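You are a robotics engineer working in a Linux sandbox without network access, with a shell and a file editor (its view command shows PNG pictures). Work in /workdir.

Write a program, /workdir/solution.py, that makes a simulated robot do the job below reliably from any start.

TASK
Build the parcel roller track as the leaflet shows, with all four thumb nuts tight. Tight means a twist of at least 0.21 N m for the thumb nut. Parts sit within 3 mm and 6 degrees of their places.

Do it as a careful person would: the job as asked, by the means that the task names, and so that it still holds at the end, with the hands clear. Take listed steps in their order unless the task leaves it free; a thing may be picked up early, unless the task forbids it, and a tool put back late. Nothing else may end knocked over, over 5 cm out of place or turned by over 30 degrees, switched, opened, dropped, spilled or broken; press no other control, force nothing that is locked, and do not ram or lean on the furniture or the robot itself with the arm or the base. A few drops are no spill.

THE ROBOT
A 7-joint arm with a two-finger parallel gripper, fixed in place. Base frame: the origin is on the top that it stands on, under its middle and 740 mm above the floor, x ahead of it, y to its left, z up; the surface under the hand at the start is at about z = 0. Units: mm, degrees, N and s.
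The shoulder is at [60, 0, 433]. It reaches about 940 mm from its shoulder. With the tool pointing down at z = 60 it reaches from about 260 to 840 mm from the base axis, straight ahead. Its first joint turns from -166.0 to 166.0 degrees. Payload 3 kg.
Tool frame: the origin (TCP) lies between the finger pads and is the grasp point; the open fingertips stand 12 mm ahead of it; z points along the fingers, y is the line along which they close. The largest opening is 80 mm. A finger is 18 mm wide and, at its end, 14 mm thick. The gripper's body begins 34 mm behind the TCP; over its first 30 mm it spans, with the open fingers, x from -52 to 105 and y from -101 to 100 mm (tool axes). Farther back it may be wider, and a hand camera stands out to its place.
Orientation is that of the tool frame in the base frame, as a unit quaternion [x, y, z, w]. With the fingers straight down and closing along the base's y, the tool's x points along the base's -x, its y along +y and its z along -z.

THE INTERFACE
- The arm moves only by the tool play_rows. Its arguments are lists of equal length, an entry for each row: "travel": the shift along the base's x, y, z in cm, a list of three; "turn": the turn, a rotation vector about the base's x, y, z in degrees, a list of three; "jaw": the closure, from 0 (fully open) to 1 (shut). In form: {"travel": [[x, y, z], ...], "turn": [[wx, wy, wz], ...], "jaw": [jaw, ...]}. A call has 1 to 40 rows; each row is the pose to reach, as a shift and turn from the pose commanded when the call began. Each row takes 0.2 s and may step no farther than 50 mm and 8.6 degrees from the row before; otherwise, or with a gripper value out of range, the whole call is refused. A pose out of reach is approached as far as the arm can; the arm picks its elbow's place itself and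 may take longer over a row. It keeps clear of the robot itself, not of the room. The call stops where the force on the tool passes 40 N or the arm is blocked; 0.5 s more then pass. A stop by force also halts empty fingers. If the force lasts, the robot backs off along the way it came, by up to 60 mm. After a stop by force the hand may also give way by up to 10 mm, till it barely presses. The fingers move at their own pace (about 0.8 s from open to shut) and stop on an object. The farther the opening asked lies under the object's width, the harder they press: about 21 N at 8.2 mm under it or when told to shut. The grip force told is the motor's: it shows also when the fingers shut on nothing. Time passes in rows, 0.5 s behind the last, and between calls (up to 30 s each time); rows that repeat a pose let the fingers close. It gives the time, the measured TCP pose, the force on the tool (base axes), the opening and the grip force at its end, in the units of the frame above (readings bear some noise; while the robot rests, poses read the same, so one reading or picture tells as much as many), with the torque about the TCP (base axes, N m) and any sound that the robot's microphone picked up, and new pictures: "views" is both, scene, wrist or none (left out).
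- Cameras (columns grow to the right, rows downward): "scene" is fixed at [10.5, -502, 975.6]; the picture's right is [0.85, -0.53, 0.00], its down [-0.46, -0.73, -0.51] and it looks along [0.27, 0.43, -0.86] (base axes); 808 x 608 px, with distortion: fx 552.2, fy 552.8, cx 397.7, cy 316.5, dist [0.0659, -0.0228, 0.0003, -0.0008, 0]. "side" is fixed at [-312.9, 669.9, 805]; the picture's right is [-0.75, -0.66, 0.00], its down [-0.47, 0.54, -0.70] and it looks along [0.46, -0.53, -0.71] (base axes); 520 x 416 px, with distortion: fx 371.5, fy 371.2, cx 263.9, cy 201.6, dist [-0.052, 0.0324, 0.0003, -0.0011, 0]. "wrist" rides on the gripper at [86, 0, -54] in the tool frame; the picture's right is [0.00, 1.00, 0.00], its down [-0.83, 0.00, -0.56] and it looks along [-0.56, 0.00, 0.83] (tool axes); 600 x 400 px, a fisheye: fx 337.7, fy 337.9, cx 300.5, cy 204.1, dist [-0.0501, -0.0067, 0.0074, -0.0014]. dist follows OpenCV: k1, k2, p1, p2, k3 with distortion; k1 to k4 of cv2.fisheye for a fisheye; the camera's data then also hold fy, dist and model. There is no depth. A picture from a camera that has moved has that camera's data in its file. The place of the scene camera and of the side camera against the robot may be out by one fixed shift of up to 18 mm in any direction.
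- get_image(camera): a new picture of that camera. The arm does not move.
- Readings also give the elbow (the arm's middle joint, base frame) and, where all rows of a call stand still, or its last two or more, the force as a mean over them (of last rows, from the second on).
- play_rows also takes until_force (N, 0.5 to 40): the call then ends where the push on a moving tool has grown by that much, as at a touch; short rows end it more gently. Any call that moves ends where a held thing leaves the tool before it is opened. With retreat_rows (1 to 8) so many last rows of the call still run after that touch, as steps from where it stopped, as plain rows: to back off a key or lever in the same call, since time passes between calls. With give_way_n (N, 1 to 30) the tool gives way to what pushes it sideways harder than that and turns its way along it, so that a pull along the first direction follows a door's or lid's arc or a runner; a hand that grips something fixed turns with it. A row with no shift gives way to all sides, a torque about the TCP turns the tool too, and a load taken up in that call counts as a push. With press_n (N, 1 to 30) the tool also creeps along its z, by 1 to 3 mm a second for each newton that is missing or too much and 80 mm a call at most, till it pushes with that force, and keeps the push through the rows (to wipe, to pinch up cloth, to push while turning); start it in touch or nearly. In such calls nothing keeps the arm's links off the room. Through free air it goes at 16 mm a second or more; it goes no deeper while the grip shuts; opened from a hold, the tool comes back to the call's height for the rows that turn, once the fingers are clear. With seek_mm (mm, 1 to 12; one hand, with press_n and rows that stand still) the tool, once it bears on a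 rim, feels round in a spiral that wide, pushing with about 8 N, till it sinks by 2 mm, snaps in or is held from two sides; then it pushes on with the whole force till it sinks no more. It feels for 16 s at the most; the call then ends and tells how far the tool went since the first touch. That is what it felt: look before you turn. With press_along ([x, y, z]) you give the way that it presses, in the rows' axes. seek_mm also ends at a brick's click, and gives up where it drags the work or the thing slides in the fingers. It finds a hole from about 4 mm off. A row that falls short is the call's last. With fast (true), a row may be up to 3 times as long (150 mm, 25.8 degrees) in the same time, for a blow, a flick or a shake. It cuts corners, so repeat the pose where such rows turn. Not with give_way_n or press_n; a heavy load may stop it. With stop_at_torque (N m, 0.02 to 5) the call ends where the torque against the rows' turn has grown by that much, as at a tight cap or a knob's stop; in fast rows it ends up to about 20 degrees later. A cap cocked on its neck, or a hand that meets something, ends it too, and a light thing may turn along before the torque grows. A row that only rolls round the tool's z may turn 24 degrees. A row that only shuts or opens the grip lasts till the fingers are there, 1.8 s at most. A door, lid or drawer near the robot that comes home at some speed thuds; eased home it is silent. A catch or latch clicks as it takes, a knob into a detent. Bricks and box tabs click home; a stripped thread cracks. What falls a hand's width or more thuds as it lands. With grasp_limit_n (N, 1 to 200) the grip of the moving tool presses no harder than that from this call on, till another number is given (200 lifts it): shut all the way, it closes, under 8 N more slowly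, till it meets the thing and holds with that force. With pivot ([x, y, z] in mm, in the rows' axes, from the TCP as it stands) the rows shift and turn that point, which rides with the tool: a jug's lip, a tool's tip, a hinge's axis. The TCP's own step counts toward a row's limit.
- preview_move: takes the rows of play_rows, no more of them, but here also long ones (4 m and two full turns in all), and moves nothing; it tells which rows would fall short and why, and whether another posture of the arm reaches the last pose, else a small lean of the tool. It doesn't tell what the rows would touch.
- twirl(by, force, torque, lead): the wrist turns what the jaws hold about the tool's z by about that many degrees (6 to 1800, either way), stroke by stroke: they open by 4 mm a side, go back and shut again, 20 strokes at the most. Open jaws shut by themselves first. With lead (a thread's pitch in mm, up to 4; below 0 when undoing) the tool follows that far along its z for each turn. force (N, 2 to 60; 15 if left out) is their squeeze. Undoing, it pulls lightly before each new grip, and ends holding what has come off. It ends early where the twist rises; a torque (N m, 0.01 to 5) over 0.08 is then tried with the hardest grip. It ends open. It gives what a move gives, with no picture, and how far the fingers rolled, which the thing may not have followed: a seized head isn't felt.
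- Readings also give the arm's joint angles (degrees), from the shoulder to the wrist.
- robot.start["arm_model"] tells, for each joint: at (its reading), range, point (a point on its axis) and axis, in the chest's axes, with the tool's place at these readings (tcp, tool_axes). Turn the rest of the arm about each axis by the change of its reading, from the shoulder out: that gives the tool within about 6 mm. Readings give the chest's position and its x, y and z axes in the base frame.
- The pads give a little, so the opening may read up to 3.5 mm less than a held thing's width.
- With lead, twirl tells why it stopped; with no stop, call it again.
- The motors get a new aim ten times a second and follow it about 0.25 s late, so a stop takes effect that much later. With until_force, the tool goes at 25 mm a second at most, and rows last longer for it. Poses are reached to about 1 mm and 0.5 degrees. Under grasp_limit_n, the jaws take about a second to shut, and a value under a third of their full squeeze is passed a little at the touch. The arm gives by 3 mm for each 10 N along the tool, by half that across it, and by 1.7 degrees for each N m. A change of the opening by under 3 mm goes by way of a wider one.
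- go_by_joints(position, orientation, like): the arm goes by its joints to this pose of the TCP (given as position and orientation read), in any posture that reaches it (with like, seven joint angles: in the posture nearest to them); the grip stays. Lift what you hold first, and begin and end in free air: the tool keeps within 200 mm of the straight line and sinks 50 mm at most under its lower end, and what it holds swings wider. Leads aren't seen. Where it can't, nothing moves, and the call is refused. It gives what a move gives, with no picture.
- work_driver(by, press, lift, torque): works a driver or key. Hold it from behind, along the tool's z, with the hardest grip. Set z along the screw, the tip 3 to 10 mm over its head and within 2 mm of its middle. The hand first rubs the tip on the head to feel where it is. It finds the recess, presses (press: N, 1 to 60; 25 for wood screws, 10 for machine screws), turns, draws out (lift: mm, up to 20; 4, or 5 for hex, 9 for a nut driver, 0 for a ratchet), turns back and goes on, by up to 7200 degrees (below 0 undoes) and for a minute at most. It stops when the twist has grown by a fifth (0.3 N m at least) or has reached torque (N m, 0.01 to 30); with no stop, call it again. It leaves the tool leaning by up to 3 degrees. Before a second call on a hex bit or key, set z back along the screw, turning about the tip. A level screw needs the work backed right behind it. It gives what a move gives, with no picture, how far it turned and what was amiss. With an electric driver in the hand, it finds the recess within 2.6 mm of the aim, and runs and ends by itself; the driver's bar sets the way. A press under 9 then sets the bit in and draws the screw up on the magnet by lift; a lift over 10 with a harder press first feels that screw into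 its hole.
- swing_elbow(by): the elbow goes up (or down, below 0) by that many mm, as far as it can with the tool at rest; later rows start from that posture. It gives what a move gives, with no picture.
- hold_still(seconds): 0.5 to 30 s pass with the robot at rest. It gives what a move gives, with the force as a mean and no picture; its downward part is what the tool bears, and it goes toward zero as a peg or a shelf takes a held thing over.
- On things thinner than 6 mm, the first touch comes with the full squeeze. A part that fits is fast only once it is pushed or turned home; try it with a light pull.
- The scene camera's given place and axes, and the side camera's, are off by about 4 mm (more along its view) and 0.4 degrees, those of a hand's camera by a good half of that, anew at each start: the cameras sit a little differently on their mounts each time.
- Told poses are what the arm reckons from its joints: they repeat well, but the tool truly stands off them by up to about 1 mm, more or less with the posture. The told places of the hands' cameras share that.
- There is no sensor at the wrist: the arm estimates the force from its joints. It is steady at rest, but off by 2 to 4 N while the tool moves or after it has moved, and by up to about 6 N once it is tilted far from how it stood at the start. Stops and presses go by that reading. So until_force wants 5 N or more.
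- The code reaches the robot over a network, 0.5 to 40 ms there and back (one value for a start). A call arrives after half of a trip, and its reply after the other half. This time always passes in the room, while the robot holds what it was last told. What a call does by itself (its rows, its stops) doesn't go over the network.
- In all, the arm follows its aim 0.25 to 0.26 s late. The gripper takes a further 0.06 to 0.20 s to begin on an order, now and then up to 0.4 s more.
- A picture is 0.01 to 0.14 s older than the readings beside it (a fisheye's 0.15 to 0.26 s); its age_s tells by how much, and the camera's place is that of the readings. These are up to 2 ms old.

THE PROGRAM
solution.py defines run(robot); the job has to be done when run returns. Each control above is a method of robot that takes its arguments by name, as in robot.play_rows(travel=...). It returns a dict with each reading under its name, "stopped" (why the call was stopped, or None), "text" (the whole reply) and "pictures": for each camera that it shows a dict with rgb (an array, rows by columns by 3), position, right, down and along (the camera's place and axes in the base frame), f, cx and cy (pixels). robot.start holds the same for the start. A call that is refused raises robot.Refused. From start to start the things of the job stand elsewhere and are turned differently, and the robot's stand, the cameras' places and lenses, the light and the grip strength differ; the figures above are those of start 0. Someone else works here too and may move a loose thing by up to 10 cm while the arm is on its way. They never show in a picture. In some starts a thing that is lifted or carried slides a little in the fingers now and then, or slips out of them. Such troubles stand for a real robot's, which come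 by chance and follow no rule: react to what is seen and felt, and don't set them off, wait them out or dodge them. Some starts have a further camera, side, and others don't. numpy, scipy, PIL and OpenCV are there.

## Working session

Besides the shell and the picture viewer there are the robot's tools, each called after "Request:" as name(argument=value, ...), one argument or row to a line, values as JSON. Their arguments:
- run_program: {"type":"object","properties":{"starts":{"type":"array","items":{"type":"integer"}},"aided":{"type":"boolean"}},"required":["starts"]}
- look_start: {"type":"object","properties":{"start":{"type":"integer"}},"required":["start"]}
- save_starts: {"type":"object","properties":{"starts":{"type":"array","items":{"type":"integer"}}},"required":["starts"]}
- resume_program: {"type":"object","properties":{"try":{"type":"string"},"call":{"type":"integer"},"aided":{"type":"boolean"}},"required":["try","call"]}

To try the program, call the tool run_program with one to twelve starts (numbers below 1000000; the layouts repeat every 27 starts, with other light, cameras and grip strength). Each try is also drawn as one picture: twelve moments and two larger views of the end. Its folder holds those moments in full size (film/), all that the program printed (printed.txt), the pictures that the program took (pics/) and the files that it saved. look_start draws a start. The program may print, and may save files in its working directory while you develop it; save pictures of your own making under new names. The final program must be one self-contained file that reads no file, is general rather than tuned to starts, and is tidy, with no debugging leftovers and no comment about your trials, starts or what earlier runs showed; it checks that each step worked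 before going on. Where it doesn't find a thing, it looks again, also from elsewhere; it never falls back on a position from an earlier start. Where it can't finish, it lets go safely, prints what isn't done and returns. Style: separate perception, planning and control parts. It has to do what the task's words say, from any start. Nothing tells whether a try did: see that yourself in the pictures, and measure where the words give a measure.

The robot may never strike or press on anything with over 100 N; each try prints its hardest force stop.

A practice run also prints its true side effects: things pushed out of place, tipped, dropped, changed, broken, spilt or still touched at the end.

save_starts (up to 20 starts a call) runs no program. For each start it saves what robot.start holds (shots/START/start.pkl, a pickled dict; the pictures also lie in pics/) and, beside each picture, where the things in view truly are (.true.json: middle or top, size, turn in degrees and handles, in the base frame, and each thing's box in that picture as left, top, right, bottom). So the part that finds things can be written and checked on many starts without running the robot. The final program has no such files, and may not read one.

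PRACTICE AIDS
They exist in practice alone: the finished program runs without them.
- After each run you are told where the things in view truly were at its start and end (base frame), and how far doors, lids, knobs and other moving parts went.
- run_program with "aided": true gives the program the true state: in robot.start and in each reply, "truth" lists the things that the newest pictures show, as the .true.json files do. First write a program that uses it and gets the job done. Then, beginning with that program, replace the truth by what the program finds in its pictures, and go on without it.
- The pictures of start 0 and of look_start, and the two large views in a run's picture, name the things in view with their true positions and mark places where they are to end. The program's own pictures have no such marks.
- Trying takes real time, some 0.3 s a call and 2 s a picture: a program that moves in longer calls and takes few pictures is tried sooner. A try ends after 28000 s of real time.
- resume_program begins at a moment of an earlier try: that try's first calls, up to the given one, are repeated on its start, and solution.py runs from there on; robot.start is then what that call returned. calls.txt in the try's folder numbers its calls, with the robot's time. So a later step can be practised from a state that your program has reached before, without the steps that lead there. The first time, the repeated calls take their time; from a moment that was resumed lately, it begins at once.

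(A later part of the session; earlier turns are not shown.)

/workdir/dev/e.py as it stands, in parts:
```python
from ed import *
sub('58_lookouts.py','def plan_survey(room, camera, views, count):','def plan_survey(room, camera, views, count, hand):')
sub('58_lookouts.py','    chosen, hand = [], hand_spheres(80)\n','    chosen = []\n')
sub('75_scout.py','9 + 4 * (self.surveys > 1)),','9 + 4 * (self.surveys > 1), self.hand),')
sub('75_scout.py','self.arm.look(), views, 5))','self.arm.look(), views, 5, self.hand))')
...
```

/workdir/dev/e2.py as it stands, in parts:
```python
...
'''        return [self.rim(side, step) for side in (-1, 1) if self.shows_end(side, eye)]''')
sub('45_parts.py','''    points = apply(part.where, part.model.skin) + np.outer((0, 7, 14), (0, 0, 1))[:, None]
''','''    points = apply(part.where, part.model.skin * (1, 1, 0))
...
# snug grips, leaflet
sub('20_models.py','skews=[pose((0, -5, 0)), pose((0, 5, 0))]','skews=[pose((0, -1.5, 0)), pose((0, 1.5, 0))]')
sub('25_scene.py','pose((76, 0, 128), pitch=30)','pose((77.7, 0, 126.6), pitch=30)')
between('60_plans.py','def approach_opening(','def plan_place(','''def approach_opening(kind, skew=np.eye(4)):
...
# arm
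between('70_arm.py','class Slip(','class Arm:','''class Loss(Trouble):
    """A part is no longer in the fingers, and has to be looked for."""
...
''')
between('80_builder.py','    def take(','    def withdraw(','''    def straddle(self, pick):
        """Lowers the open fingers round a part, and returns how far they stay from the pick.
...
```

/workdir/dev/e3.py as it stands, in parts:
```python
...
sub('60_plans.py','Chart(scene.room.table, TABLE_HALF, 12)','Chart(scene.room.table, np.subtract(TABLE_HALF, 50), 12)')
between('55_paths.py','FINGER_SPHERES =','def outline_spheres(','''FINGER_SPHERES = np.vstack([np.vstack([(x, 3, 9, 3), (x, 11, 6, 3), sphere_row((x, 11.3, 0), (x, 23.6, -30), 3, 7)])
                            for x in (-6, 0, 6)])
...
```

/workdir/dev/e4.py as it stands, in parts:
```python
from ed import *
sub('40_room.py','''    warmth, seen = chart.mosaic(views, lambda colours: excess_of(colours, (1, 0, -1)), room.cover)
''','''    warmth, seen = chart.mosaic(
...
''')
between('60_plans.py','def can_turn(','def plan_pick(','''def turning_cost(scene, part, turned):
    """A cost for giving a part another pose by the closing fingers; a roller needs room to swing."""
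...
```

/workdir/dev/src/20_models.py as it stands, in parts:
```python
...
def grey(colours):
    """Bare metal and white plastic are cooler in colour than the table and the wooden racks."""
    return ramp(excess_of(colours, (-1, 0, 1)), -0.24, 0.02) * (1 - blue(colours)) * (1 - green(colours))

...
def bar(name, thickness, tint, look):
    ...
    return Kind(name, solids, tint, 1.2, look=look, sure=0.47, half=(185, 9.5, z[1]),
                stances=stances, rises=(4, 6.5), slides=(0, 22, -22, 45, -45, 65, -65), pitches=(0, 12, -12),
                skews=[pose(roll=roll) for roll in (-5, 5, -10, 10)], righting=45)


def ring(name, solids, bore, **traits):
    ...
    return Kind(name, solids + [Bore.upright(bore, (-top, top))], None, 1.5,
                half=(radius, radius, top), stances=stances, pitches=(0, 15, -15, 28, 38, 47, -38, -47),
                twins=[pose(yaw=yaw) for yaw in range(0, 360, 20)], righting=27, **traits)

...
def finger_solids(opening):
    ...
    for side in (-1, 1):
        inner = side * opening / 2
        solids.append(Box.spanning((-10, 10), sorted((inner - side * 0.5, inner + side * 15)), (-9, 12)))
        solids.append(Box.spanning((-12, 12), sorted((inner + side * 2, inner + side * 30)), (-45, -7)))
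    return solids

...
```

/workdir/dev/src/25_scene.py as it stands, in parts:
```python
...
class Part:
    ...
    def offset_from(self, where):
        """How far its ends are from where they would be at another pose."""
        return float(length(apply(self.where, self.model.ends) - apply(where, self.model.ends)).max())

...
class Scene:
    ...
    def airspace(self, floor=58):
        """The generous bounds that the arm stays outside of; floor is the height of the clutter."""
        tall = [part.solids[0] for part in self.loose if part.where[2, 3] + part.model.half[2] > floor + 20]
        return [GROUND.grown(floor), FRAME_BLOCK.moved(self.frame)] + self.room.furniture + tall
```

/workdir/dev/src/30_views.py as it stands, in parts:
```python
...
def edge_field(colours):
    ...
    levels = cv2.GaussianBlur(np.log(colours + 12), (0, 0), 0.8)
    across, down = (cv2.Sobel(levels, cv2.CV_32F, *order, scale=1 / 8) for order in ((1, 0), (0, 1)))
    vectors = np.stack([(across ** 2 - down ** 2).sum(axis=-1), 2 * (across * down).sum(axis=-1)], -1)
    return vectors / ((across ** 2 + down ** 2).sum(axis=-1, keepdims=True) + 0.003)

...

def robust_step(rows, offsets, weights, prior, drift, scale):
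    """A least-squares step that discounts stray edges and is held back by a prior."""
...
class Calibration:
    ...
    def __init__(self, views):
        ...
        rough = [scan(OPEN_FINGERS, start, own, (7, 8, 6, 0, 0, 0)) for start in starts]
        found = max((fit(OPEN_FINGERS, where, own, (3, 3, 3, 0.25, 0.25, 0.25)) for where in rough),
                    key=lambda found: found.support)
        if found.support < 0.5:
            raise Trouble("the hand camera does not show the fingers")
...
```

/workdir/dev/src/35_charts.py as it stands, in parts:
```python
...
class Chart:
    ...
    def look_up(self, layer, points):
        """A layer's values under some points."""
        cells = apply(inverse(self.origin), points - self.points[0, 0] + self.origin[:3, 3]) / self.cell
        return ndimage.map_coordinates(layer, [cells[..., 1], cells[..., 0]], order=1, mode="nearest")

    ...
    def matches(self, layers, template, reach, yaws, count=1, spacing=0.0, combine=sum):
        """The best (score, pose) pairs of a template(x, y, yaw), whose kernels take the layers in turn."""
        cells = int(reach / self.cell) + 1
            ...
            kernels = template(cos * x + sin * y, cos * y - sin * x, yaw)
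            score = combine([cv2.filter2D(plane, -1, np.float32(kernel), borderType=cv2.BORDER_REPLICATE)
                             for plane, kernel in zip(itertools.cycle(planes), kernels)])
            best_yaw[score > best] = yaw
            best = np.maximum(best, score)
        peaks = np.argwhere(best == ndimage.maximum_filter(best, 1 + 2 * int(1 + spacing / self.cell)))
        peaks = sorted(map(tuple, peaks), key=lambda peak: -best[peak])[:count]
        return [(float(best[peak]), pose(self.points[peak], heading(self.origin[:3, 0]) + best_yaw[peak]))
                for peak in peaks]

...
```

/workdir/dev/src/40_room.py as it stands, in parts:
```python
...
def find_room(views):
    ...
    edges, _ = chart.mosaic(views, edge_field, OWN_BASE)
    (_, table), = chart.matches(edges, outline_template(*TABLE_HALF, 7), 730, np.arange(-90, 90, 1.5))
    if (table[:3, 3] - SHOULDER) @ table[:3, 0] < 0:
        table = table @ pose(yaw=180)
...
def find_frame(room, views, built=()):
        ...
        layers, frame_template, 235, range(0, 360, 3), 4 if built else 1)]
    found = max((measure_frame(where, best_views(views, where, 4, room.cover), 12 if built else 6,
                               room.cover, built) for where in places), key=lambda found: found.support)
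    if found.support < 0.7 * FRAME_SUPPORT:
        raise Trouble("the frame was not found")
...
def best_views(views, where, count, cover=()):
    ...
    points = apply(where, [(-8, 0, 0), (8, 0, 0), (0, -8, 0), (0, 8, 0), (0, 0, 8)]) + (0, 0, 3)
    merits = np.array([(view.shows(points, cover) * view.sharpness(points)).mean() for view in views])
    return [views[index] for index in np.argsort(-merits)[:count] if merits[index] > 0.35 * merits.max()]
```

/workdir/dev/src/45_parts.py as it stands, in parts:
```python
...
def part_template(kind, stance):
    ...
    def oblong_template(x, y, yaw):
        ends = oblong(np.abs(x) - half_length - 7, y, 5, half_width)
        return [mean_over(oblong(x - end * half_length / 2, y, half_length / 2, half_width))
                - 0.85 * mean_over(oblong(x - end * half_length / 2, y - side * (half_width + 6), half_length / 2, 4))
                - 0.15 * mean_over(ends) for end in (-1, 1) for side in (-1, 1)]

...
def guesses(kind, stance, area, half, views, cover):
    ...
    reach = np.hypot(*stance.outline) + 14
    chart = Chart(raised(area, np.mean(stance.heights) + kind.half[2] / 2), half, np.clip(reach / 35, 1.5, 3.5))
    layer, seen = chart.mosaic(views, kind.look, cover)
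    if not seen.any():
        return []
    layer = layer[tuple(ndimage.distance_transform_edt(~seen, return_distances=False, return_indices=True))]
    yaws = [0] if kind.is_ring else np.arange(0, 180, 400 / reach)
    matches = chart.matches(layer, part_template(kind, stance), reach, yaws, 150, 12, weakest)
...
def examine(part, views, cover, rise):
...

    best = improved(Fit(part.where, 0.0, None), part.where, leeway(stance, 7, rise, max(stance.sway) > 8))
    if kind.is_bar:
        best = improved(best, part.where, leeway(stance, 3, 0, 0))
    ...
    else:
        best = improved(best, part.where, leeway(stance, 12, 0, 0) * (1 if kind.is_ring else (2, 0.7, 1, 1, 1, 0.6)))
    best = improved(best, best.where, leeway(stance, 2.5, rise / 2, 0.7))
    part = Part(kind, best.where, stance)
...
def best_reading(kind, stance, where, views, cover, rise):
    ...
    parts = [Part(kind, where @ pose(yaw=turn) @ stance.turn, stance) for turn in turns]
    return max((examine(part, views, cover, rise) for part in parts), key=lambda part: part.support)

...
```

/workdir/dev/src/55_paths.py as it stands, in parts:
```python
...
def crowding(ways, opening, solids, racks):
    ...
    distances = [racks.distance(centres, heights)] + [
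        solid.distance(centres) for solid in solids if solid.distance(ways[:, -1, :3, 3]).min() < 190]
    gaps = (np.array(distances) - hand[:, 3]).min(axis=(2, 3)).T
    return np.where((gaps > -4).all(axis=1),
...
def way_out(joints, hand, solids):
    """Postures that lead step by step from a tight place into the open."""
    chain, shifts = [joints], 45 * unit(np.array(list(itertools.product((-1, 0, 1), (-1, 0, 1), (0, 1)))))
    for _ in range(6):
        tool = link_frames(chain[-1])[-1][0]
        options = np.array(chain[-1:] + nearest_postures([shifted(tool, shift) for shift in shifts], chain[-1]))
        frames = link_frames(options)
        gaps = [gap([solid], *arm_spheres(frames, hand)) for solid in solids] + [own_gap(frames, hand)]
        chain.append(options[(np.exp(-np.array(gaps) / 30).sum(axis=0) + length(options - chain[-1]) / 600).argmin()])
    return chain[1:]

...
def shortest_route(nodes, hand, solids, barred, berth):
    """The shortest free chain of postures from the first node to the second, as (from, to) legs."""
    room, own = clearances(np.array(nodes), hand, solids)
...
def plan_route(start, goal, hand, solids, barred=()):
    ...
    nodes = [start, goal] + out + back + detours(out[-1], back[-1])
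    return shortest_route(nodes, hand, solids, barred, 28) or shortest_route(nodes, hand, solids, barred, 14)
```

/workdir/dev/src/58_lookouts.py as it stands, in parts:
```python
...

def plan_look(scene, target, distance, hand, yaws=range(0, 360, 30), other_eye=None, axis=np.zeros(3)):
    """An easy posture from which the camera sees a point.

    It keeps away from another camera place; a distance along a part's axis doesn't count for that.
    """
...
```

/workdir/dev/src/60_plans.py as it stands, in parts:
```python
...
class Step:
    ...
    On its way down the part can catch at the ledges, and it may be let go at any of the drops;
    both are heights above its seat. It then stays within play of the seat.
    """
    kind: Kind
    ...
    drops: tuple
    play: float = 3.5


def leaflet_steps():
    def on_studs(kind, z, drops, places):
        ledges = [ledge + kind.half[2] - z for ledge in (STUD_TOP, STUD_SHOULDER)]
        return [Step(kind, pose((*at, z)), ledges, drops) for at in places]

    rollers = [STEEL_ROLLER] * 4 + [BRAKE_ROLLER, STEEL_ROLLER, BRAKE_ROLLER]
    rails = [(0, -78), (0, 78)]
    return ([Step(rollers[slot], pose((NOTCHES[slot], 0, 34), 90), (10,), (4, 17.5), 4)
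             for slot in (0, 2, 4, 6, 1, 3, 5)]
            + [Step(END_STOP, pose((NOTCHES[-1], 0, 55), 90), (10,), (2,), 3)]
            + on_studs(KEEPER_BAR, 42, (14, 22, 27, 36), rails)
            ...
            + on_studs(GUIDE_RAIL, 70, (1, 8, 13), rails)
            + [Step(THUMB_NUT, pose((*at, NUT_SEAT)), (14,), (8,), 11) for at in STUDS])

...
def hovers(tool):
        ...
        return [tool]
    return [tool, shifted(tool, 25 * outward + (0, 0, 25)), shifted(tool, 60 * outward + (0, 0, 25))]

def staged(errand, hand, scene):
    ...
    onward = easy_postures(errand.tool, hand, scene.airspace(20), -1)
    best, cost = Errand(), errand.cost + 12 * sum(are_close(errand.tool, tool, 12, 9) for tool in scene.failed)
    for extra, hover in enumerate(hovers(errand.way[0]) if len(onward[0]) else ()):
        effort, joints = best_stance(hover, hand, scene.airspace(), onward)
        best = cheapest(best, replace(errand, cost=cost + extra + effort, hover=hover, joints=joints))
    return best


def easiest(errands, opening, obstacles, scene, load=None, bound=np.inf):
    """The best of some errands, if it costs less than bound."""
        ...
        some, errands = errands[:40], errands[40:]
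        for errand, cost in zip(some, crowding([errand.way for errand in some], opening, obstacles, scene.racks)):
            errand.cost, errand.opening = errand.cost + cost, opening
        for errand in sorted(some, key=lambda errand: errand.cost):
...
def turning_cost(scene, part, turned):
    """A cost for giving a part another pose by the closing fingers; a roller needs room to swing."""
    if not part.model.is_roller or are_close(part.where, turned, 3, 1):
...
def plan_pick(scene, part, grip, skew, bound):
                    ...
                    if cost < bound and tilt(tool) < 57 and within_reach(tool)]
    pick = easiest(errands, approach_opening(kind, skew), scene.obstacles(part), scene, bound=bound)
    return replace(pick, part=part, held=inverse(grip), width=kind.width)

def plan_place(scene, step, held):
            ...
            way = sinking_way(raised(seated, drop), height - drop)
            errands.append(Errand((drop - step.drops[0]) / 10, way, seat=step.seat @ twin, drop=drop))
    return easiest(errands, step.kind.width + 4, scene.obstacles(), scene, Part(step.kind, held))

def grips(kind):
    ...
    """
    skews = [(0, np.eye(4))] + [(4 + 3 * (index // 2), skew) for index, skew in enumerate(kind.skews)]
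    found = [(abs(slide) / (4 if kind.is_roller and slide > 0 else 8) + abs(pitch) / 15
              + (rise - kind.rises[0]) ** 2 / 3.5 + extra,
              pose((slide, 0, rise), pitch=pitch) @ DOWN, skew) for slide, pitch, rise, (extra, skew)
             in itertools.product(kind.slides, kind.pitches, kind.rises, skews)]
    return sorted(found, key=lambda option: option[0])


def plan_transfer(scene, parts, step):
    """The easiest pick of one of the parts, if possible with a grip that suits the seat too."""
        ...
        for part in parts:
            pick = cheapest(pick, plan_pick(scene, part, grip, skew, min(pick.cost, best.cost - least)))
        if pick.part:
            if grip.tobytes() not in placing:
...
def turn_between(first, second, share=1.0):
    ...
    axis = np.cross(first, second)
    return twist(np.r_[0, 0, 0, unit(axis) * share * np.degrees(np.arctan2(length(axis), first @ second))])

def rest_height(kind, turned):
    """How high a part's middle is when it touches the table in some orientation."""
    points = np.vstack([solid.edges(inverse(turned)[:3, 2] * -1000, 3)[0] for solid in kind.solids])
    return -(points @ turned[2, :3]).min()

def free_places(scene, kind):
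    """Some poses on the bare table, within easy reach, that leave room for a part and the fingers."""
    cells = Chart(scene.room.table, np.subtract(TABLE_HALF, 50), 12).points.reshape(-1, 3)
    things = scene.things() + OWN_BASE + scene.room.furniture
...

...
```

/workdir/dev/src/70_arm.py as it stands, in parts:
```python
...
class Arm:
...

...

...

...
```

View /workdir/v/a.png

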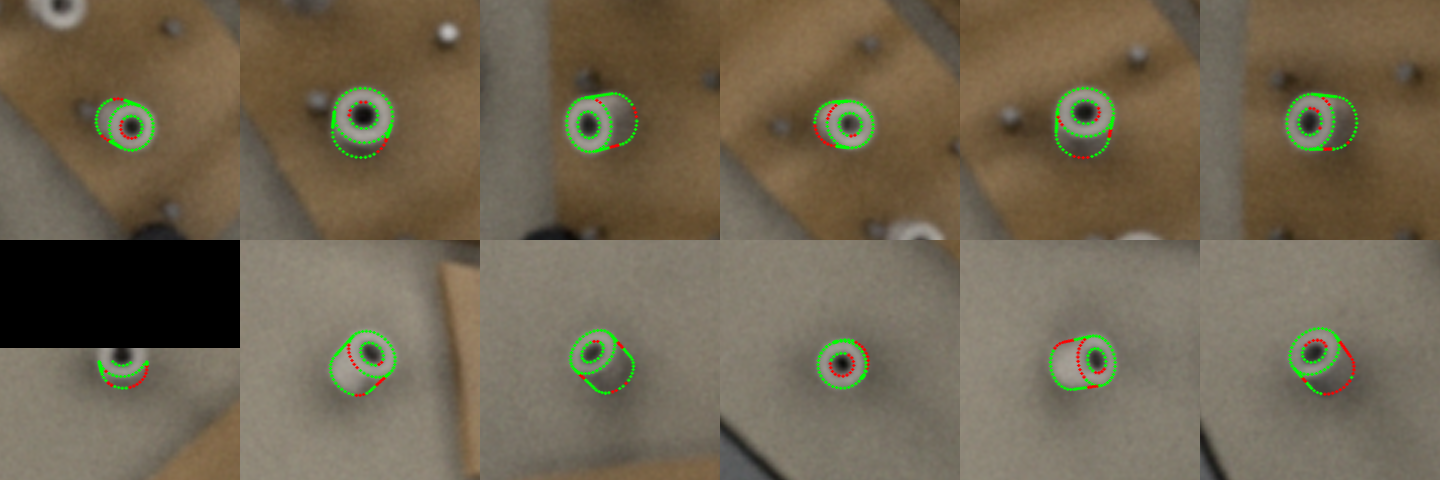

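```bash
cd /workdir/dev; cp -r src src_bak_s11; python3 - <<'E'
from ed import *
f='20_models.py'
sub(f,'''    return ramp(excess_of(colours, (-1, 0, 1)), -0.24, 0.02) * (1 - blue(colours)) * (1 - green(colours))''',
'''    coolness = ramp(excess_of(colours, (-1, 0, 1)), -0.24, 0.02)
    return coolness * (1 - blue(colours)) * (1 - green(colours))''')
sub(f,'''                stances=stances, rises=(4, 6.5), slides=(0, 22, -22, 45, -45, 65, -65), pitches=(0, 12, -12),
                skews=[pose(roll=roll) for roll in (-5, 5, -10, 10)], righting=45)''',
'''                stances=stances, rises=(4, 6.5), slides=(0, 22, -22, 45, -45, 65, -65),
                pitches=(0, 12, -12), skews=[pose(roll=roll) for roll in (-5, 5, -10, 10)],
                righting=45)''')
sub(f,'''                half=(radius, radius, top), stances=stances, pitches=(0, 15, -15, 28, 38, 47, -38, -47),
                twins=[pose(yaw=yaw) for yaw in range(0, 360, 20)], righting=27, **traits)''',
'''                half=(radius, radius, top), stances=stances, righting=27,
                pitches=(0, 15, -15, 28, 38, 47, -38, -47),
                twins=[pose(yaw=yaw) for yaw in range(0, 360, 20)], **traits)''')
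sub(f,'''        inner = side * opening / 2
        solids.append(Box.spanning((-10, 10), sorted((inner - side * 0.5, inner + side * 15)), (-9, 12)))
        solids.append(Box.spanning((-12, 12), sorted((inner + side * 2, inner + side * 30)), (-45, -7)))
''','''        tip, root = (sorted(side * (opening / 2 + y) for y in span) for span in ((-0.5, 15), (2, 30)))
        solids += [Box.spanning((-10, 10), tip, (-9, 12)), Box.spanning((-12, 12), root, (-45, -7))]
'''.replace("        tip, root = (sorted(side * (opening / 2 + y) for y in span) for span in ((-0.5, 15), (2, 30)))\n","        tip, root = np.sort(side * (opening / 2 + np.array([(-0.5, 15), (2, 30)])))\n"))
f='25_scene.py'
sub(f,'''        return float(length(apply(self.where, self.model.ends) - apply(where, self.model.ends)).max())''',
'''        ends = self.model.ends
        return float(length(apply(self.where, ends) - apply(where, ends)).max())''')
sub(f,'''        tall = [part.solids[0] for part in self.loose if part.where[2, 3] + part.model.half[2] > floor + 20]''',
'''        tall = [part.solids[0] for part in self.loose
                if part.where[2, 3] + part.model.half[2] > floor + 20]''')
f='30_views.py'
sub(f,'''    across, down = (cv2.Sobel(levels, cv2.CV_32F, *order, scale=1 / 8) for order in ((1, 0), (0, 1)))
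    vectors = np.stack([(across ** 2 - down ** 2).sum(axis=-1), 2 * (across * down).sum(axis=-1)], -1)
''','''    across = cv2.Sobel(levels, cv2.CV_32F, 1, 0, scale=1 / 8)
    down = cv2.Sobel(levels, cv2.CV_32F, 0, 1, scale=1 / 8)
    vectors = np.stack([across ** 2 - down ** 2, 2 * across * down], axis=-1).sum(axis=-2)
''')
f='35_charts.py'
sub(f,'''        cells = apply(inverse(self.origin), points - self.points[0, 0] + self.origin[:3, 3]) / self.cell
        return ndimage.map_coordinates(layer, [cells[..., 1], cells[..., 0]], order=1, mode="nearest")''',
'''        columns, rows, _ = np.moveaxis((points - self.points[0, 0]) @ self.origin[:3, :3], -1, 0)
        return ndimage.map_coordinates(layer, [rows / self.cell, columns / self.cell],
                                       order=1, mode="nearest")''')
sub(f,'''        """The best (score, pose) pairs of a template(x, y, yaw), whose kernels take the layers in turn."""''',
'''        """The best (score, pose) pairs of a template(x, y, yaw).

        The template's kernels take the layers in turn.
        """''')
sub(f,'''            score = combine([cv2.filter2D(plane, -1, np.float32(kernel), borderType=cv2.BORDER_REPLICATE)
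                             for plane, kernel in zip(itertools.cycle(planes), kernels)])''',
'''            score = combine([
                cv2.filter2D(plane, -1, np.float32(kernel), borderType=cv2.BORDER_REPLICATE)
                for plane, kernel in zip(itertools.cycle(planes), kernels)])''')
sub(f,'''        peaks = np.argwhere(best == ndimage.maximum_filter(best, 1 + 2 * int(1 + spacing / self.cell)))
        peaks = sorted(map(tuple, peaks), key=lambda peak: -best[peak])[:count]
        return [(float(best[peak]), pose(self.points[peak], heading(self.origin[:3, 0]) + best_yaw[peak]))
                for peak in peaks]''','''        window = 1 + 2 * int(1 + spacing / self.cell)
        peaks = np.argwhere(best == ndimage.maximum_filter(best, window))
        peaks = sorted(map(tuple, peaks), key=lambda peak: -best[peak])[:count]
        best_yaw += heading(self.origin[:3, 0])
        return [(float(best[peak]), pose(self.points[peak], best_yaw[peak])) for peak in peaks]''')
f='40_room.py'
sub(f,'''    (_, table), = chart.matches(edges, outline_template(*TABLE_HALF, 7), 730, np.arange(-90, 90, 1.5))
''','''    _, table = chart.matches(edges, outline_template(*TABLE_HALF, 7), 730,
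                             np.arange(-90, 90, 1.5))[0]
''')
sub(f,'''    found = max((measure_frame(where, best_views(views, where, 4, room.cover), 12 if built else 6,
                               room.cover, built) for where in places), key=lambda found: found.support)
''','''    found = best_of(measure_frame(where, best_views(views, where, 4, room.cover),
                                  12 if built else 6, room.cover, built) for where in places)
''')
sub(f,'''    merits = np.array([(view.shows(points, cover) * view.sharpness(points)).mean() for view in views])
    return [views[index] for index in np.argsort(-merits)[:count] if merits[index] > 0.35 * merits.max()]''',
'''    merits = np.array([np.mean(view.shows(points, cover) * view.sharpness(points))
                       for view in views])
    return [views[index] for index in np.argsort(-merits)[:count]
            if merits[index] > 0.35 * merits.max()]''')
f='30_views.py'
sub(f,'''def robust_step(''','''def best_of(finds):
    return max(finds, key=lambda found: found.support)


def robust_step(''')
sub(f,'''        found = max((fit(OPEN_FINGERS, where, own, (3, 3, 3, 0.25, 0.25, 0.25)) for where in rough),
                    key=lambda found: found.support)
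''','''        prior = (3, 3, 3, 0.25, 0.25, 0.25)
        found = best_of(fit(OPEN_FINGERS, where, own, prior) for where in rough)
''')
f='45_parts.py'
sub(f,'''        return [mean_over(oblong(x - end * half_length / 2, y, half_length / 2, half_width))
                - 0.85 * mean_over(oblong(x - end * half_length / 2, y - side * (half_width + 6), half_length / 2, 4))
                - 0.15 * mean_over(ends) for end in (-1, 1) for side in (-1, 1)]''',
'''        quarter, beside = half_length / 2, half_width + 6
        return [mean_over(oblong(x - end * quarter, y, quarter, half_width))
                - 0.85 * mean_over(oblong(x - end * quarter, y - side * beside, quarter, 4))
                - 0.15 * mean_over(ends) for end in (-1, 1) for side in (-1, 1)]''')
sub(f,'''    chart = Chart(raised(area, np.mean(stance.heights) + kind.half[2] / 2), half, np.clip(reach / 35, 1.5, 3.5))
''','''    level = raised(area, np.mean(stance.heights) + kind.half[2] / 2)
    chart = Chart(level, half, np.clip(reach / 35, 1.5, 3.5))
''')
sub(f,'''    layer = layer[tuple(ndimage.distance_transform_edt(~seen, return_distances=False, return_indices=True))]
''','''    _, nearest_seen = ndimage.distance_transform_edt(~seen, return_indices=True)
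    layer = layer[tuple(nearest_seen)]
''')
sub(f,'''    best = improved(Fit(part.where, 0.0, None), part.where, leeway(stance, 7, rise, max(stance.sway) > 8))
''','''    best = Fit(part.where, 0.0, None)
    best = improved(best, part.where, leeway(stance, 7, rise, max(stance.sway) > 8))
''')
sub(f,'''        best = improved(best, part.where, leeway(stance, 12, 0, 0) * (1 if kind.is_ring else (2, 0.7, 1, 1, 1, 0.6)))
''','''        stretch = 1 if kind.is_ring else (2, 0.7, 1, 1, 1, 0.6)
        best = improved(best, part.where, leeway(stance, 12, 0, 0) * stretch)
''')
sub(f,'''    return max((examine(part, views, cover, rise) for part in parts), key=lambda part: part.support)''','''    return best_of(examine(part, views, cover, rise) for part in parts)''')
f='55_paths.py'
sub(f,'''    chain, shifts = [joints], 45 * unit(np.array(list(itertools.product((-1, 0, 1), (-1, 0, 1), (0, 1)))))
    for _ in range(6):
        tool = link_frames(chain[-1])[-1][0]
        options = np.array(chain[-1:] + nearest_postures([shifted(tool, shift) for shift in shifts], chain[-1]))
        frames = link_frames(options)
        gaps = [gap([solid], *arm_spheres(frames, hand)) for solid in solids] + [own_gap(frames, hand)]
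        chain.append(options[(np.exp(-np.array(gaps) / 30).sum(axis=0) + length(options - chain[-1]) / 600).argmin()])
    return chain[1:]''','''    shifts = 45 * unit(np.array(list(itertools.product((-1, 0, 1), (-1, 0, 1), (0, 1)))))
    chain = []
    for _ in range(6):
        tools = [shifted(link_frames(joints)[-1][0], shift) for shift in shifts]
        options = np.array([joints] + nearest_postures(tools, joints))
        frames = link_frames(options)
        gaps = [gap([solid], *arm_spheres(frames, hand)) for solid in solids]
        tightness = np.exp(-np.array(gaps + [own_gap(frames, hand)]) / 30).sum(axis=0)
        joints = options[(tightness + length(options - joints) / 600).argmin()]
        chain.append(joints)
    return chain''')
sub(f,'''    """The shortest free chain of postures from the first node to the second, as (from, to) legs."""''','''    """The shortest free chain of postures from the first node to the second, leg by leg."""''')
sub(f,'''    return shortest_route(nodes, hand, solids, barred, 28) or shortest_route(nodes, hand, solids, barred, 14)''',
'''    return (shortest_route(nodes, hand, solids, barred, 28)
            or shortest_route(nodes, hand, solids, barred, 14))''')
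sub(f,'''        solid.distance(centres) for solid in solids if solid.distance(ways[:, -1, :3, 3]).min() < 190]''','''        solid.distance(centres) for solid in solids
        if solid.distance(ways[:, -1, :3, 3]).min() < 190]''')
f='58_lookouts.py'
sub(f,'''def plan_look(scene, target, distance, hand, yaws=range(0, 360, 30), other_eye=None, axis=np.zeros(3)):
    """An easy posture from which the camera sees a point.
''','''def plan_look(scene, target, distance, hand, yaws=range(0, 360, 30), other_eye=None,
              axis=np.zeros(3)):
    """The cost and the posture of an easy way for the camera to see a point.
''')
f='60_plans.py'
sub(f,'''    return [tool, shifted(tool, 25 * outward + (0, 0, 25)), shifted(tool, 60 * outward + (0, 0, 25))]''','''    return [tool] + [shifted(tool, away * outward + (0, 0, 25)) for away in (25, 60)]''')
sub(f,'''    best, cost = Errand(), errand.cost + 12 * sum(are_close(errand.tool, tool, 12, 9) for tool in scene.failed)
''','''    cost = errand.cost + 12 * sum(are_close(errand.tool, tool, 12, 9) for tool in scene.failed)
    best = Errand()
''')
sub(f,'''        best = cheapest(best, replace(errand, cost=cost + extra + effort, hover=hover, joints=joints))
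''','''        option = replace(errand, cost=cost + extra + effort, hover=hover, joints=joints)
        best = cheapest(best, option)
''')
sub(f,'''        for errand, cost in zip(some, crowding([errand.way for errand in some], opening, obstacles, scene.racks)):
''','''        costs = crowding([errand.way for errand in some], opening, obstacles, scene.racks)
        for errand, cost in zip(some, costs):
''')
sub(f,'''    """A cost for giving a part another pose by the closing fingers; a roller needs room to swing."""''','''    """A cost for turning a part by the closing fingers; a roller needs room to swing."""''')
sub(f,'''    pick = easiest(errands, approach_opening(kind, skew), scene.obstacles(part), scene, bound=bound)
''','''    pick = easiest(errands, approach_opening(kind, skew), scene.obstacles(part), scene, bound=bound)
''')
sub(f,'''            errands.append(Errand((drop - step.drops[0]) / 10, way, seat=step.seat @ twin, drop=drop))
''','''            cost = (drop - step.drops[0]) / 10
            errands.append(Errand(cost, way, seat=step.seat @ twin, drop=drop))
''')
between(f,'''    skews = [(0, np.eye(4))]''','''    return sorted(found''','''    skews = [(0, np.eye(4))]
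    skews += [(4 + 3 * (index // 2), skew) for index, skew in enumerate(kind.skews)]
    found = []
    for slide, pitch, rise, (extra, skew) in itertools.product(
            kind.slides, kind.pitches, kind.rises, skews):
        cost = (abs(slide) / (4 if kind.is_roller and slide > 0 else 8) + abs(pitch) / 15
                + (rise - kind.rises[0]) ** 2 / 3.5 + extra)
        found.append((cost, pose((slide, 0, rise), pitch=pitch) @ DOWN, skew))
''')
sub(f,'''            pick = cheapest(pick, plan_pick(scene, part, grip, skew, min(pick.cost, best.cost - least)))
''','''            bound = min(pick.cost, best.cost - least)
            pick = cheapest(pick, plan_pick(scene, part, grip, skew, bound))
''')
sub(f,'''    return twist(np.r_[0, 0, 0, unit(axis) * share * np.degrees(np.arctan2(length(axis), first @ second))])''',
'''    angle = np.degrees(np.arctan2(length(axis), first @ second))
    return twist(np.r_[0, 0, 0, unit(axis) * share * angle])''')
sub(f,'''    points = np.vstack([solid.edges(inverse(turned)[:3, 2] * -1000, 3)[0] for solid in kind.solids])
''','''    points = np.vstack([solid.edges(inverse(turned)[:3, 2] * -1000, 3)[0] for solid in kind.solids])
''')
sub(f,'''    """Some poses on the bare table, within easy reach, that leave room for a part and the fingers."""''','''    """Some poses on the bare table, within easy reach, with room for a part and the fingers."""''')
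sub(f,'''    free = cells[(scene.racks.margin(cells) > 40) & (gap(things, cells[:, None] + (0, 0, 30), 0) > 42)]
''','''    is_clear = gap(things, cells[:, None] + (0, 0, 30), 0) > 42
    free = cells[is_clear & (scene.racks.margin(cells) > 40)]
''')
sub(f,'''    """The stroke that leaves a held part on the bare table, as nearly upright as the hand allows."""''','''    """The stroke that leaves a held part on the bare table, as upright as the hand allows."""''')
between(f,'''        squared = pose(where''','''    return easiest(options''','''        middle = pose(where[:3, 3])
        squared = middle @ turn_between(where[:3, 1], level[:3, 1]) @ inverse(middle) @ part.where
        width = 2 * np.abs(twin[:3, 1]) @ kind.half if kind.is_bar else kind.width
        rises = (np.abs(twin[:3, 2]) @ kind.half + 2 if kind.is_bar else kind.rises[0], 4)
        leans = (0, 15, -15, 28, -28, 38, 47, 55)
        for slide, lean, rise in itertools.product(kind.slides, leans, rises):
            tool = level @ pose((slide, 0, max(rise, 14.5 - where[2, 3])), pitch=lean) @ DOWN
            held = inverse(tool) @ squared
            if kind is not THUMB_NUT and held[2, 2] > 0:
                held = held @ pose(roll=180)
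            cost = abs(slide) / 8 + abs(lean) / 12 + tilt(inverse(held)) / 6 + (rise < rises[0])
            options.append(Errand(cost, reaching_way(tool), part=part, held=held, width=width))
''')
sub(f,'''            choices.setdefault(step.kind, (step, [part for part in scene.loose if part.model is step.kind]))
''','''            parts = [part for part in scene.loose if part.model is step.kind]
            choices.setdefault(step.kind, (step, parts))
''')
sub(f,'''            pick = plan_fetch(scene, [part for part in parts if block.distance(part.where[:3, 3]) < limit], step)
''','''            near = [part for part in parts if block.distance(part.where[:3, 3]) < limit]
            pick = plan_fetch(scene, near, step)
''')
between(f,'''        room = gap(OWN_BASE + scene.room.furniture, carried(between''','''        ways.append((abs''','''        room = gap(OWN_BASE + scene.room.furniture, carried(between, spheres), spheres[:, 3]).min()
''')
between(f,'''    tools = np.array([pose(nut''','''    return best


def plan_pull''','''    middle = nut[:3, 3] + (0, 0, THUMB_NUT.rises[0])
    tools = np.array([pose(middle, yaw) @ DOWN for yaw in range(0, 360, 5)])
    spheres = carried(tools, hand), hand[:, 3]
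    room = np.minimum(gap(OWN_BASE, *spheres), gap(scene.room.furniture, *spheres) - 6)
    for index, stroke in itertools.product(range(len(tools)), (120, 90, 60, 30)):
        least = room.take(index + np.arange(-stroke // 10, stroke // 10 + 1), mode="wrap").min()
        if least > 0 and (stroke == 30 or index % 3 == 0):
            errands.append(Errand(240 / stroke + shortfall(least, 14) / 2,
                                  sinking_way(tools[index], 40), opening=NUT_OPENING, stroke=stroke))
    for errand in sorted(errands, key=lambda errand: errand.cost):
        if errand.cost + LEAST_EFFORT < best.cost:
            errand = staged(errand, hand, scene)
            to_limit = 0 if errand.hover is None else np.abs(errand.joints[6] - JOINT_RANGE[6]).min()
            if to_limit > errand.stroke / 2 + 15:
                best = cheapest(best, errand)
''')
f='70_arm.py'
sub(f,'''            if self.error(goal) > within or length(rotation_vector(goal @ inverse(self.tool))) > within / 2:
''','''            turn = length(rotation_vector(goal @ inverse(self.tool)))
            if self.error(goal) > within or turn > within / 2:
''')
sub(f,'''        shifts = np.c_[radii * np.cos(rows * np.pi / 3), radii * np.sin(rows * np.pi / 3), -depth * rows / 18]
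''','''        angles = rows * np.pi / 3
        shifts = np.c_[radii * np.cos(angles), radii * np.sin(angles), -depth * rows / 18]
''')
sub(f,'''        return not self.rows(np.tile(push * axis, (len(angles), 1)), np.outer(angles, axis), **guards)["stopped"]''',
'''        shifts = np.tile(push * axis, (len(angles), 1))
        return not self.rows(shifts, np.outer(angles, axis), **guards)["stopped"]''')
f='75_scout.py'
sub(f,'''        views = self.look_from([best_stance(tool, self.hand, airspace)[1] for tool in tools], airspace)
''','''        lookouts = [best_stance(tool, self.hand, airspace)[1] for tool in tools]
        views = self.look_from(lookouts, airspace) or [self.arm.look()]
''')
sub(f,'''        views += self.look_from(plan_survey(room, views[0], views, 9 + 4 * (self.surveys > 1), self.hand),
                                [GROUND.grown(100)] + room.furniture)
''','''        lookouts = plan_survey(room, views[0], views, 13 if self.surveys > 1 else 9, self.hand)
        views += self.look_from(lookouts, [GROUND.grown(100)] + room.furniture)
''')
sub(f,'''        scene = self.scene = Scene(room, find_frame(room, views, built), find_racks(room, views), built=built)
        for kind in KINDS:
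            scene.loose += self.find(kind, sum(step.kind is kind for step in steps), room.table, TABLE_HALF, views)
''','''        frame, racks = find_frame(room, views, built), find_racks(room, views)
        scene = self.scene = Scene(room, frame, racks, built=built)
        for kind in KINDS:
            count = sum(step.kind is kind for step in steps)
            scene.loose += self.find(kind, count, room.table, TABLE_HALF, views) if count else []
''')
sub(f,'''    def find(self, kind, count, area, half, views):
        scene = self.scene
        phantoms = [first for first, second in itertools.combinations(self.missed, 2)
                    if first.model is second.model is kind and apart(first.where, second.where) < 15]
''','''    def find(self, kind, count, area, half, views):
        """New parts of a kind in an area, but none where one has twice failed to show."""
        scene, missed = self.scene, [part for part in self.missed if part.model is kind]
        phantoms = [first for first, second in itertools.combinations(missed, 2)
                    if apart(first.where, second.where) < 15]
''')
sub(f,'''        return find_parts(kind, count, area, half, views, scene.room.cover + scene.work(), known) if count else []''','''        return find_parts(kind, count, area, half, views, scene.room.cover + scene.work(), known)''')
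sub(f,'''        return measure_frame(scene.frame, views, doubt, scene.room.cover + solids_of(scene.loose), scene.built)''','''        cover = scene.room.cover + solids_of(scene.loose)
        return measure_frame(scene.frame, views, doubt, cover, scene.built)''')
sub(f,'''        """Measures the frame anew, unless it stands within so much of its place; returns the views."""
        scene = self.scene
        looks = sorted(plan_frame_looks(scene, self.hand), key=lambda joints: length(joints - self.arm.joints))
''','''        """Measures the frame anew, unless it stands within so much of its place; returns views."""
        scene = self.scene
        looks = plan_frame_looks(scene, self.hand)
        looks.sort(key=lambda joints: length(joints - self.arm.joints))
''')
sub(f,'''        scene = self.scene
        views = views + self.look_from(plan_survey(scene.room, self.arm.look(), views, 5, self.hand))
''','''        scene, camera = self.scene, self.arm.look()
        views = views + self.look_from(plan_survey(scene.room, camera, views, 5, self.hand))
''')
sub(f,'''        """Corrects a loose part's pose by the views; if they don't show it, it is searched for."""''','''        """Corrects a loose part's pose by the views; if they don't show it, it is searched for."""''')
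sub(f,'''        views = self.close_looks(part, None if hover is None else apply(hover, CAMERA_MOUNT[:3, 3]))
''','''        views = self.close_looks(part, None if hover is None else apply(hover, CAMERA_MOUNT[:3, 3]))
''')
f='80_builder.py'
sub(f,'''        """Brings the held part over its seat and returns the errand, unless the grip doesn't suit."""''','''        """Brings the held part over its seat and returns the errand, if the grip suits it."""''')
sub(f,'''        """Tells how high a step's part stands over its seat; if it is not on it, the step reopens."""''','''        """Tells how high a step's part stands over its seat; if it is off it, the step reopens."""''')
sub(f,'''        arm, kind = self.arm, step.kind
        for shift in (0, 0, 3, -3, 6, -6) if kind.is_bar else (0, 0, 4, -4) if kind.is_roller else (0, 0, 0):
''','''        arm = self.arm
        for shift in step.shifts:
''')
sub(f,'''        self.origin, self.lost, self.pulls = None, None, 0
''','''        self.origin, self.lost, self.pulls = None, None, 0
        self.mishaps = (Trouble, ValueError, robot.Refused)
''')
s=open('src/'+f).read().replace("except (Trouble, self.arm.robot.Refused) as error:","except self.mishaps as error:").replace('Not done: a {step.kind.name} is','Not done: one {step.kind.name} is').replace('Not done: a thumb nut is','Not done: one thumb nut is'); open('src/'+f,'w').write(s)
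f='60_plans.py'
sub(f,'''    both are heights above its seat. It then stays within play of the seat.
''','''    both are heights above its seat. It then stays within play of the seat. Each attempt to put
    it in aims at the next of the shifts along its length.
''')
sub(f,'''    play: float = 3.5
''','''    play: float = 3.5
    shifts: tuple = (0, 0, 0)
''')
sub(f,'''        return [Step(kind, pose((*at, z)), ledges, drops) for at in places]
''','''        shifts = (0, 0, 3, -3, 6, -6) if kind.is_bar else (0, 0, 0)
        return [Step(kind, pose((*at, z)), ledges, drops, shifts=shifts) for at in places]
''')
sub(f,'''90), (10,), (4, 17.5), 4)
''','''90), (10,), (4, 17.5), 4, (0, 0, 4, -4))
''')
E
for f in src/*.py; do awk -v f=$(basename $f) 'length>100 && !/# DEBUG/ {print f":"NR": "$0}' $f; done; tail -n 9 o1.txt
```

```text
55_paths.py:35:     return (np.abs(joints[:, 2]) / 30 + np.abs(joints[:, 4]) / 60 + shortfall(joints[:, 1], -20) / 20
60_plans.py:34:     return ([Step(rollers[slot], pose((NOTCHES[slot], 0, 34), 90), (10,), (4, 17.5), 4, (0, 0, 4, -4))
60_plans.py:325:                                   sinking_way(tools[index], 40), opening=NUT_OPENING, stroke=stroke))
60_plans.py:329:             to_limit = 0 if errand.hover is None else np.abs(errand.joints[6] - JOINT_RANGE[6]).min()
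69 69,63 | 66,65 | 48*6,44 | 56,55,55,53,52 | 51 | 72,71,69,67 | 62,58,58,58 23
70 63,60 | 67,64 | 51,45 | 55,54,54,52,52 | 43 | 68,68,64,64 | 60,55,54,53 23
71 52,52 | 64,59 | 43,43 | 45,44*5,44,43*4,42 | 37 | 63,62,60,58 | 54,51,48,46 24
72 74,61 | 68,67 | 54,48 | 57,55,54,54,52 | 49 | 73,71,69,69 | 66,58,53,53 25
73 55,51 | 59,57 | 46,44 | 48,45,45,44,40 | 36 | 62,60,60,60 | 51,49,45,43 23
74 65,56 | 57,55 | 50,46 | 58,56*4,55,52*4,49 | 44*5 | 66,65,64,64 | 56,54,52,52 23
75 64,62 | 64,63 | 53,51 | 57,57,55,53,51*4 | 45 | 73,73,59,58 | 64,59,58,53 24
76 52,51 | 60,55 | 44,41 | 48,47,45,45*5,40 | 39 | 59,58,57,55 | 51*4,48,47,47 23
77 66,57 | 75,73 | 51,44 | 64,61,59,54,44*7 | 47 | 70,68,68,63 | 67*4,60,57,44S1 27
```

```bash
cd /workdir/dev; python3 - <<'E'
from ed import *
sub('55_paths.py','''    return (np.abs(joints[:, 2]) / 30 + np.abs(joints[:, 4]) / 60 + shortfall(joints[:, 1], -20) / 20
            + shortfall(limit_room(joints), 15) / 3 + shortfall(joints[:, 3], 60) / 10)''','''    return (np.abs(joints[:, 2]) / 30 + np.abs(joints[:, 4]) / 60
            + shortfall(joints[:, 1], -20) / 20 + shortfall(joints[:, 3], 60) / 10
            + shortfall(limit_room(joints), 15) / 3)''')
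f='60_plans.py'
sub(f,'''90), (10,), (4, 17.5), 4, (0, 0, 4, -4))
             for slot''','''90), (10,), (4, 17.5),
                  play=4, shifts=(0, 0, 4, -4)) for slot''')
sub(f,'''90), (10,), (2,), 3)]''','''90), (10,), (2,), play=3)]''')
sub(f,'''(14,), (8,), 11) for at''','''(14,), (8,), play=11) for at''')
sub(f,'''            errands.append(Errand(240 / stroke + shortfall(least, 14) / 2,
                                  sinking_way(tools[index], 40), opening=NUT_OPENING, stroke=stroke))
''','''            cost, way = 240 / stroke + shortfall(least, 14) / 2, sinking_way(tools[index], 40)
            errands.append(Errand(cost, way, opening=NUT_OPENING, stroke=stroke))
''')
sub(f,'''            to_limit = 0 if errand.hover is None else np.abs(errand.joints[6] - JOINT_RANGE[6]).min()
            if to_limit > errand.stroke / 2 + 15:
''','''            if (errand.hover is not None
                    and np.abs(errand.joints[6] - JOINT_RANGE[6]).min() > errand.stroke / 2 + 15):
''')
E
python3 build.py final; awk 'length>100' ../solution.py; wc ../solution.py; cp ../solution.py final_try.py; python3 build.py dbg.py; cat lib.py; OMP_NUM_THREADS=1 python3 t31.py 5 & OMP_NUM_THREADS=1 python3 t27b.py 54 041_start14; wait; tail -n 3 o1.txt
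```

```text
  2465  12973 109331 ../solution.py
import glob as _g
exec(compile(''.join(open(f).read() for f in sorted(_g.glob('/workdir/dev/src/*.py'))),'/workdir/dev/all.py','exec'))
open('/workdir/dev/all.py','w').write(''.join(open(f).read() for f in sorted(_g.glob('/workdir/dev/src/*.py'))))
np.set_printoptions(precision=2,suppress=True,linewidth=160)
54 63,59 | 65,64 | 42,42 | 49,47,45,44,40*5 | 39 | 70,68,66,66 | 62,53,51,46 38
pulled
5 1 2 3 11 10 10 10 5 7 6 1 1 9 6 2 3 1/120(2) 1/120(2) 6/120(6) 8/120(4) 40s
041_start14 65,55 | 61,61 | 48,42 | 57,54,53,50,49 | 42 | 67,64,64,60 | 57,54,53,49 23
77 66,57 | 75,73 | 51,44 | 64,61,59,54,44*7 | 47 | 70,68,68,63 | 67*4,60,57,44S1 27
78 72,63 | 65,64 | 48,45 | 55,54,53,53,50 | 43 | 68,67,67,51S1 | 69,65,60,60 49
79 64,53 | 60,60 | 43,40 | 54,53,53,51,47 | 46 | 68,67,66,64 | 67,64,63,54 36
```

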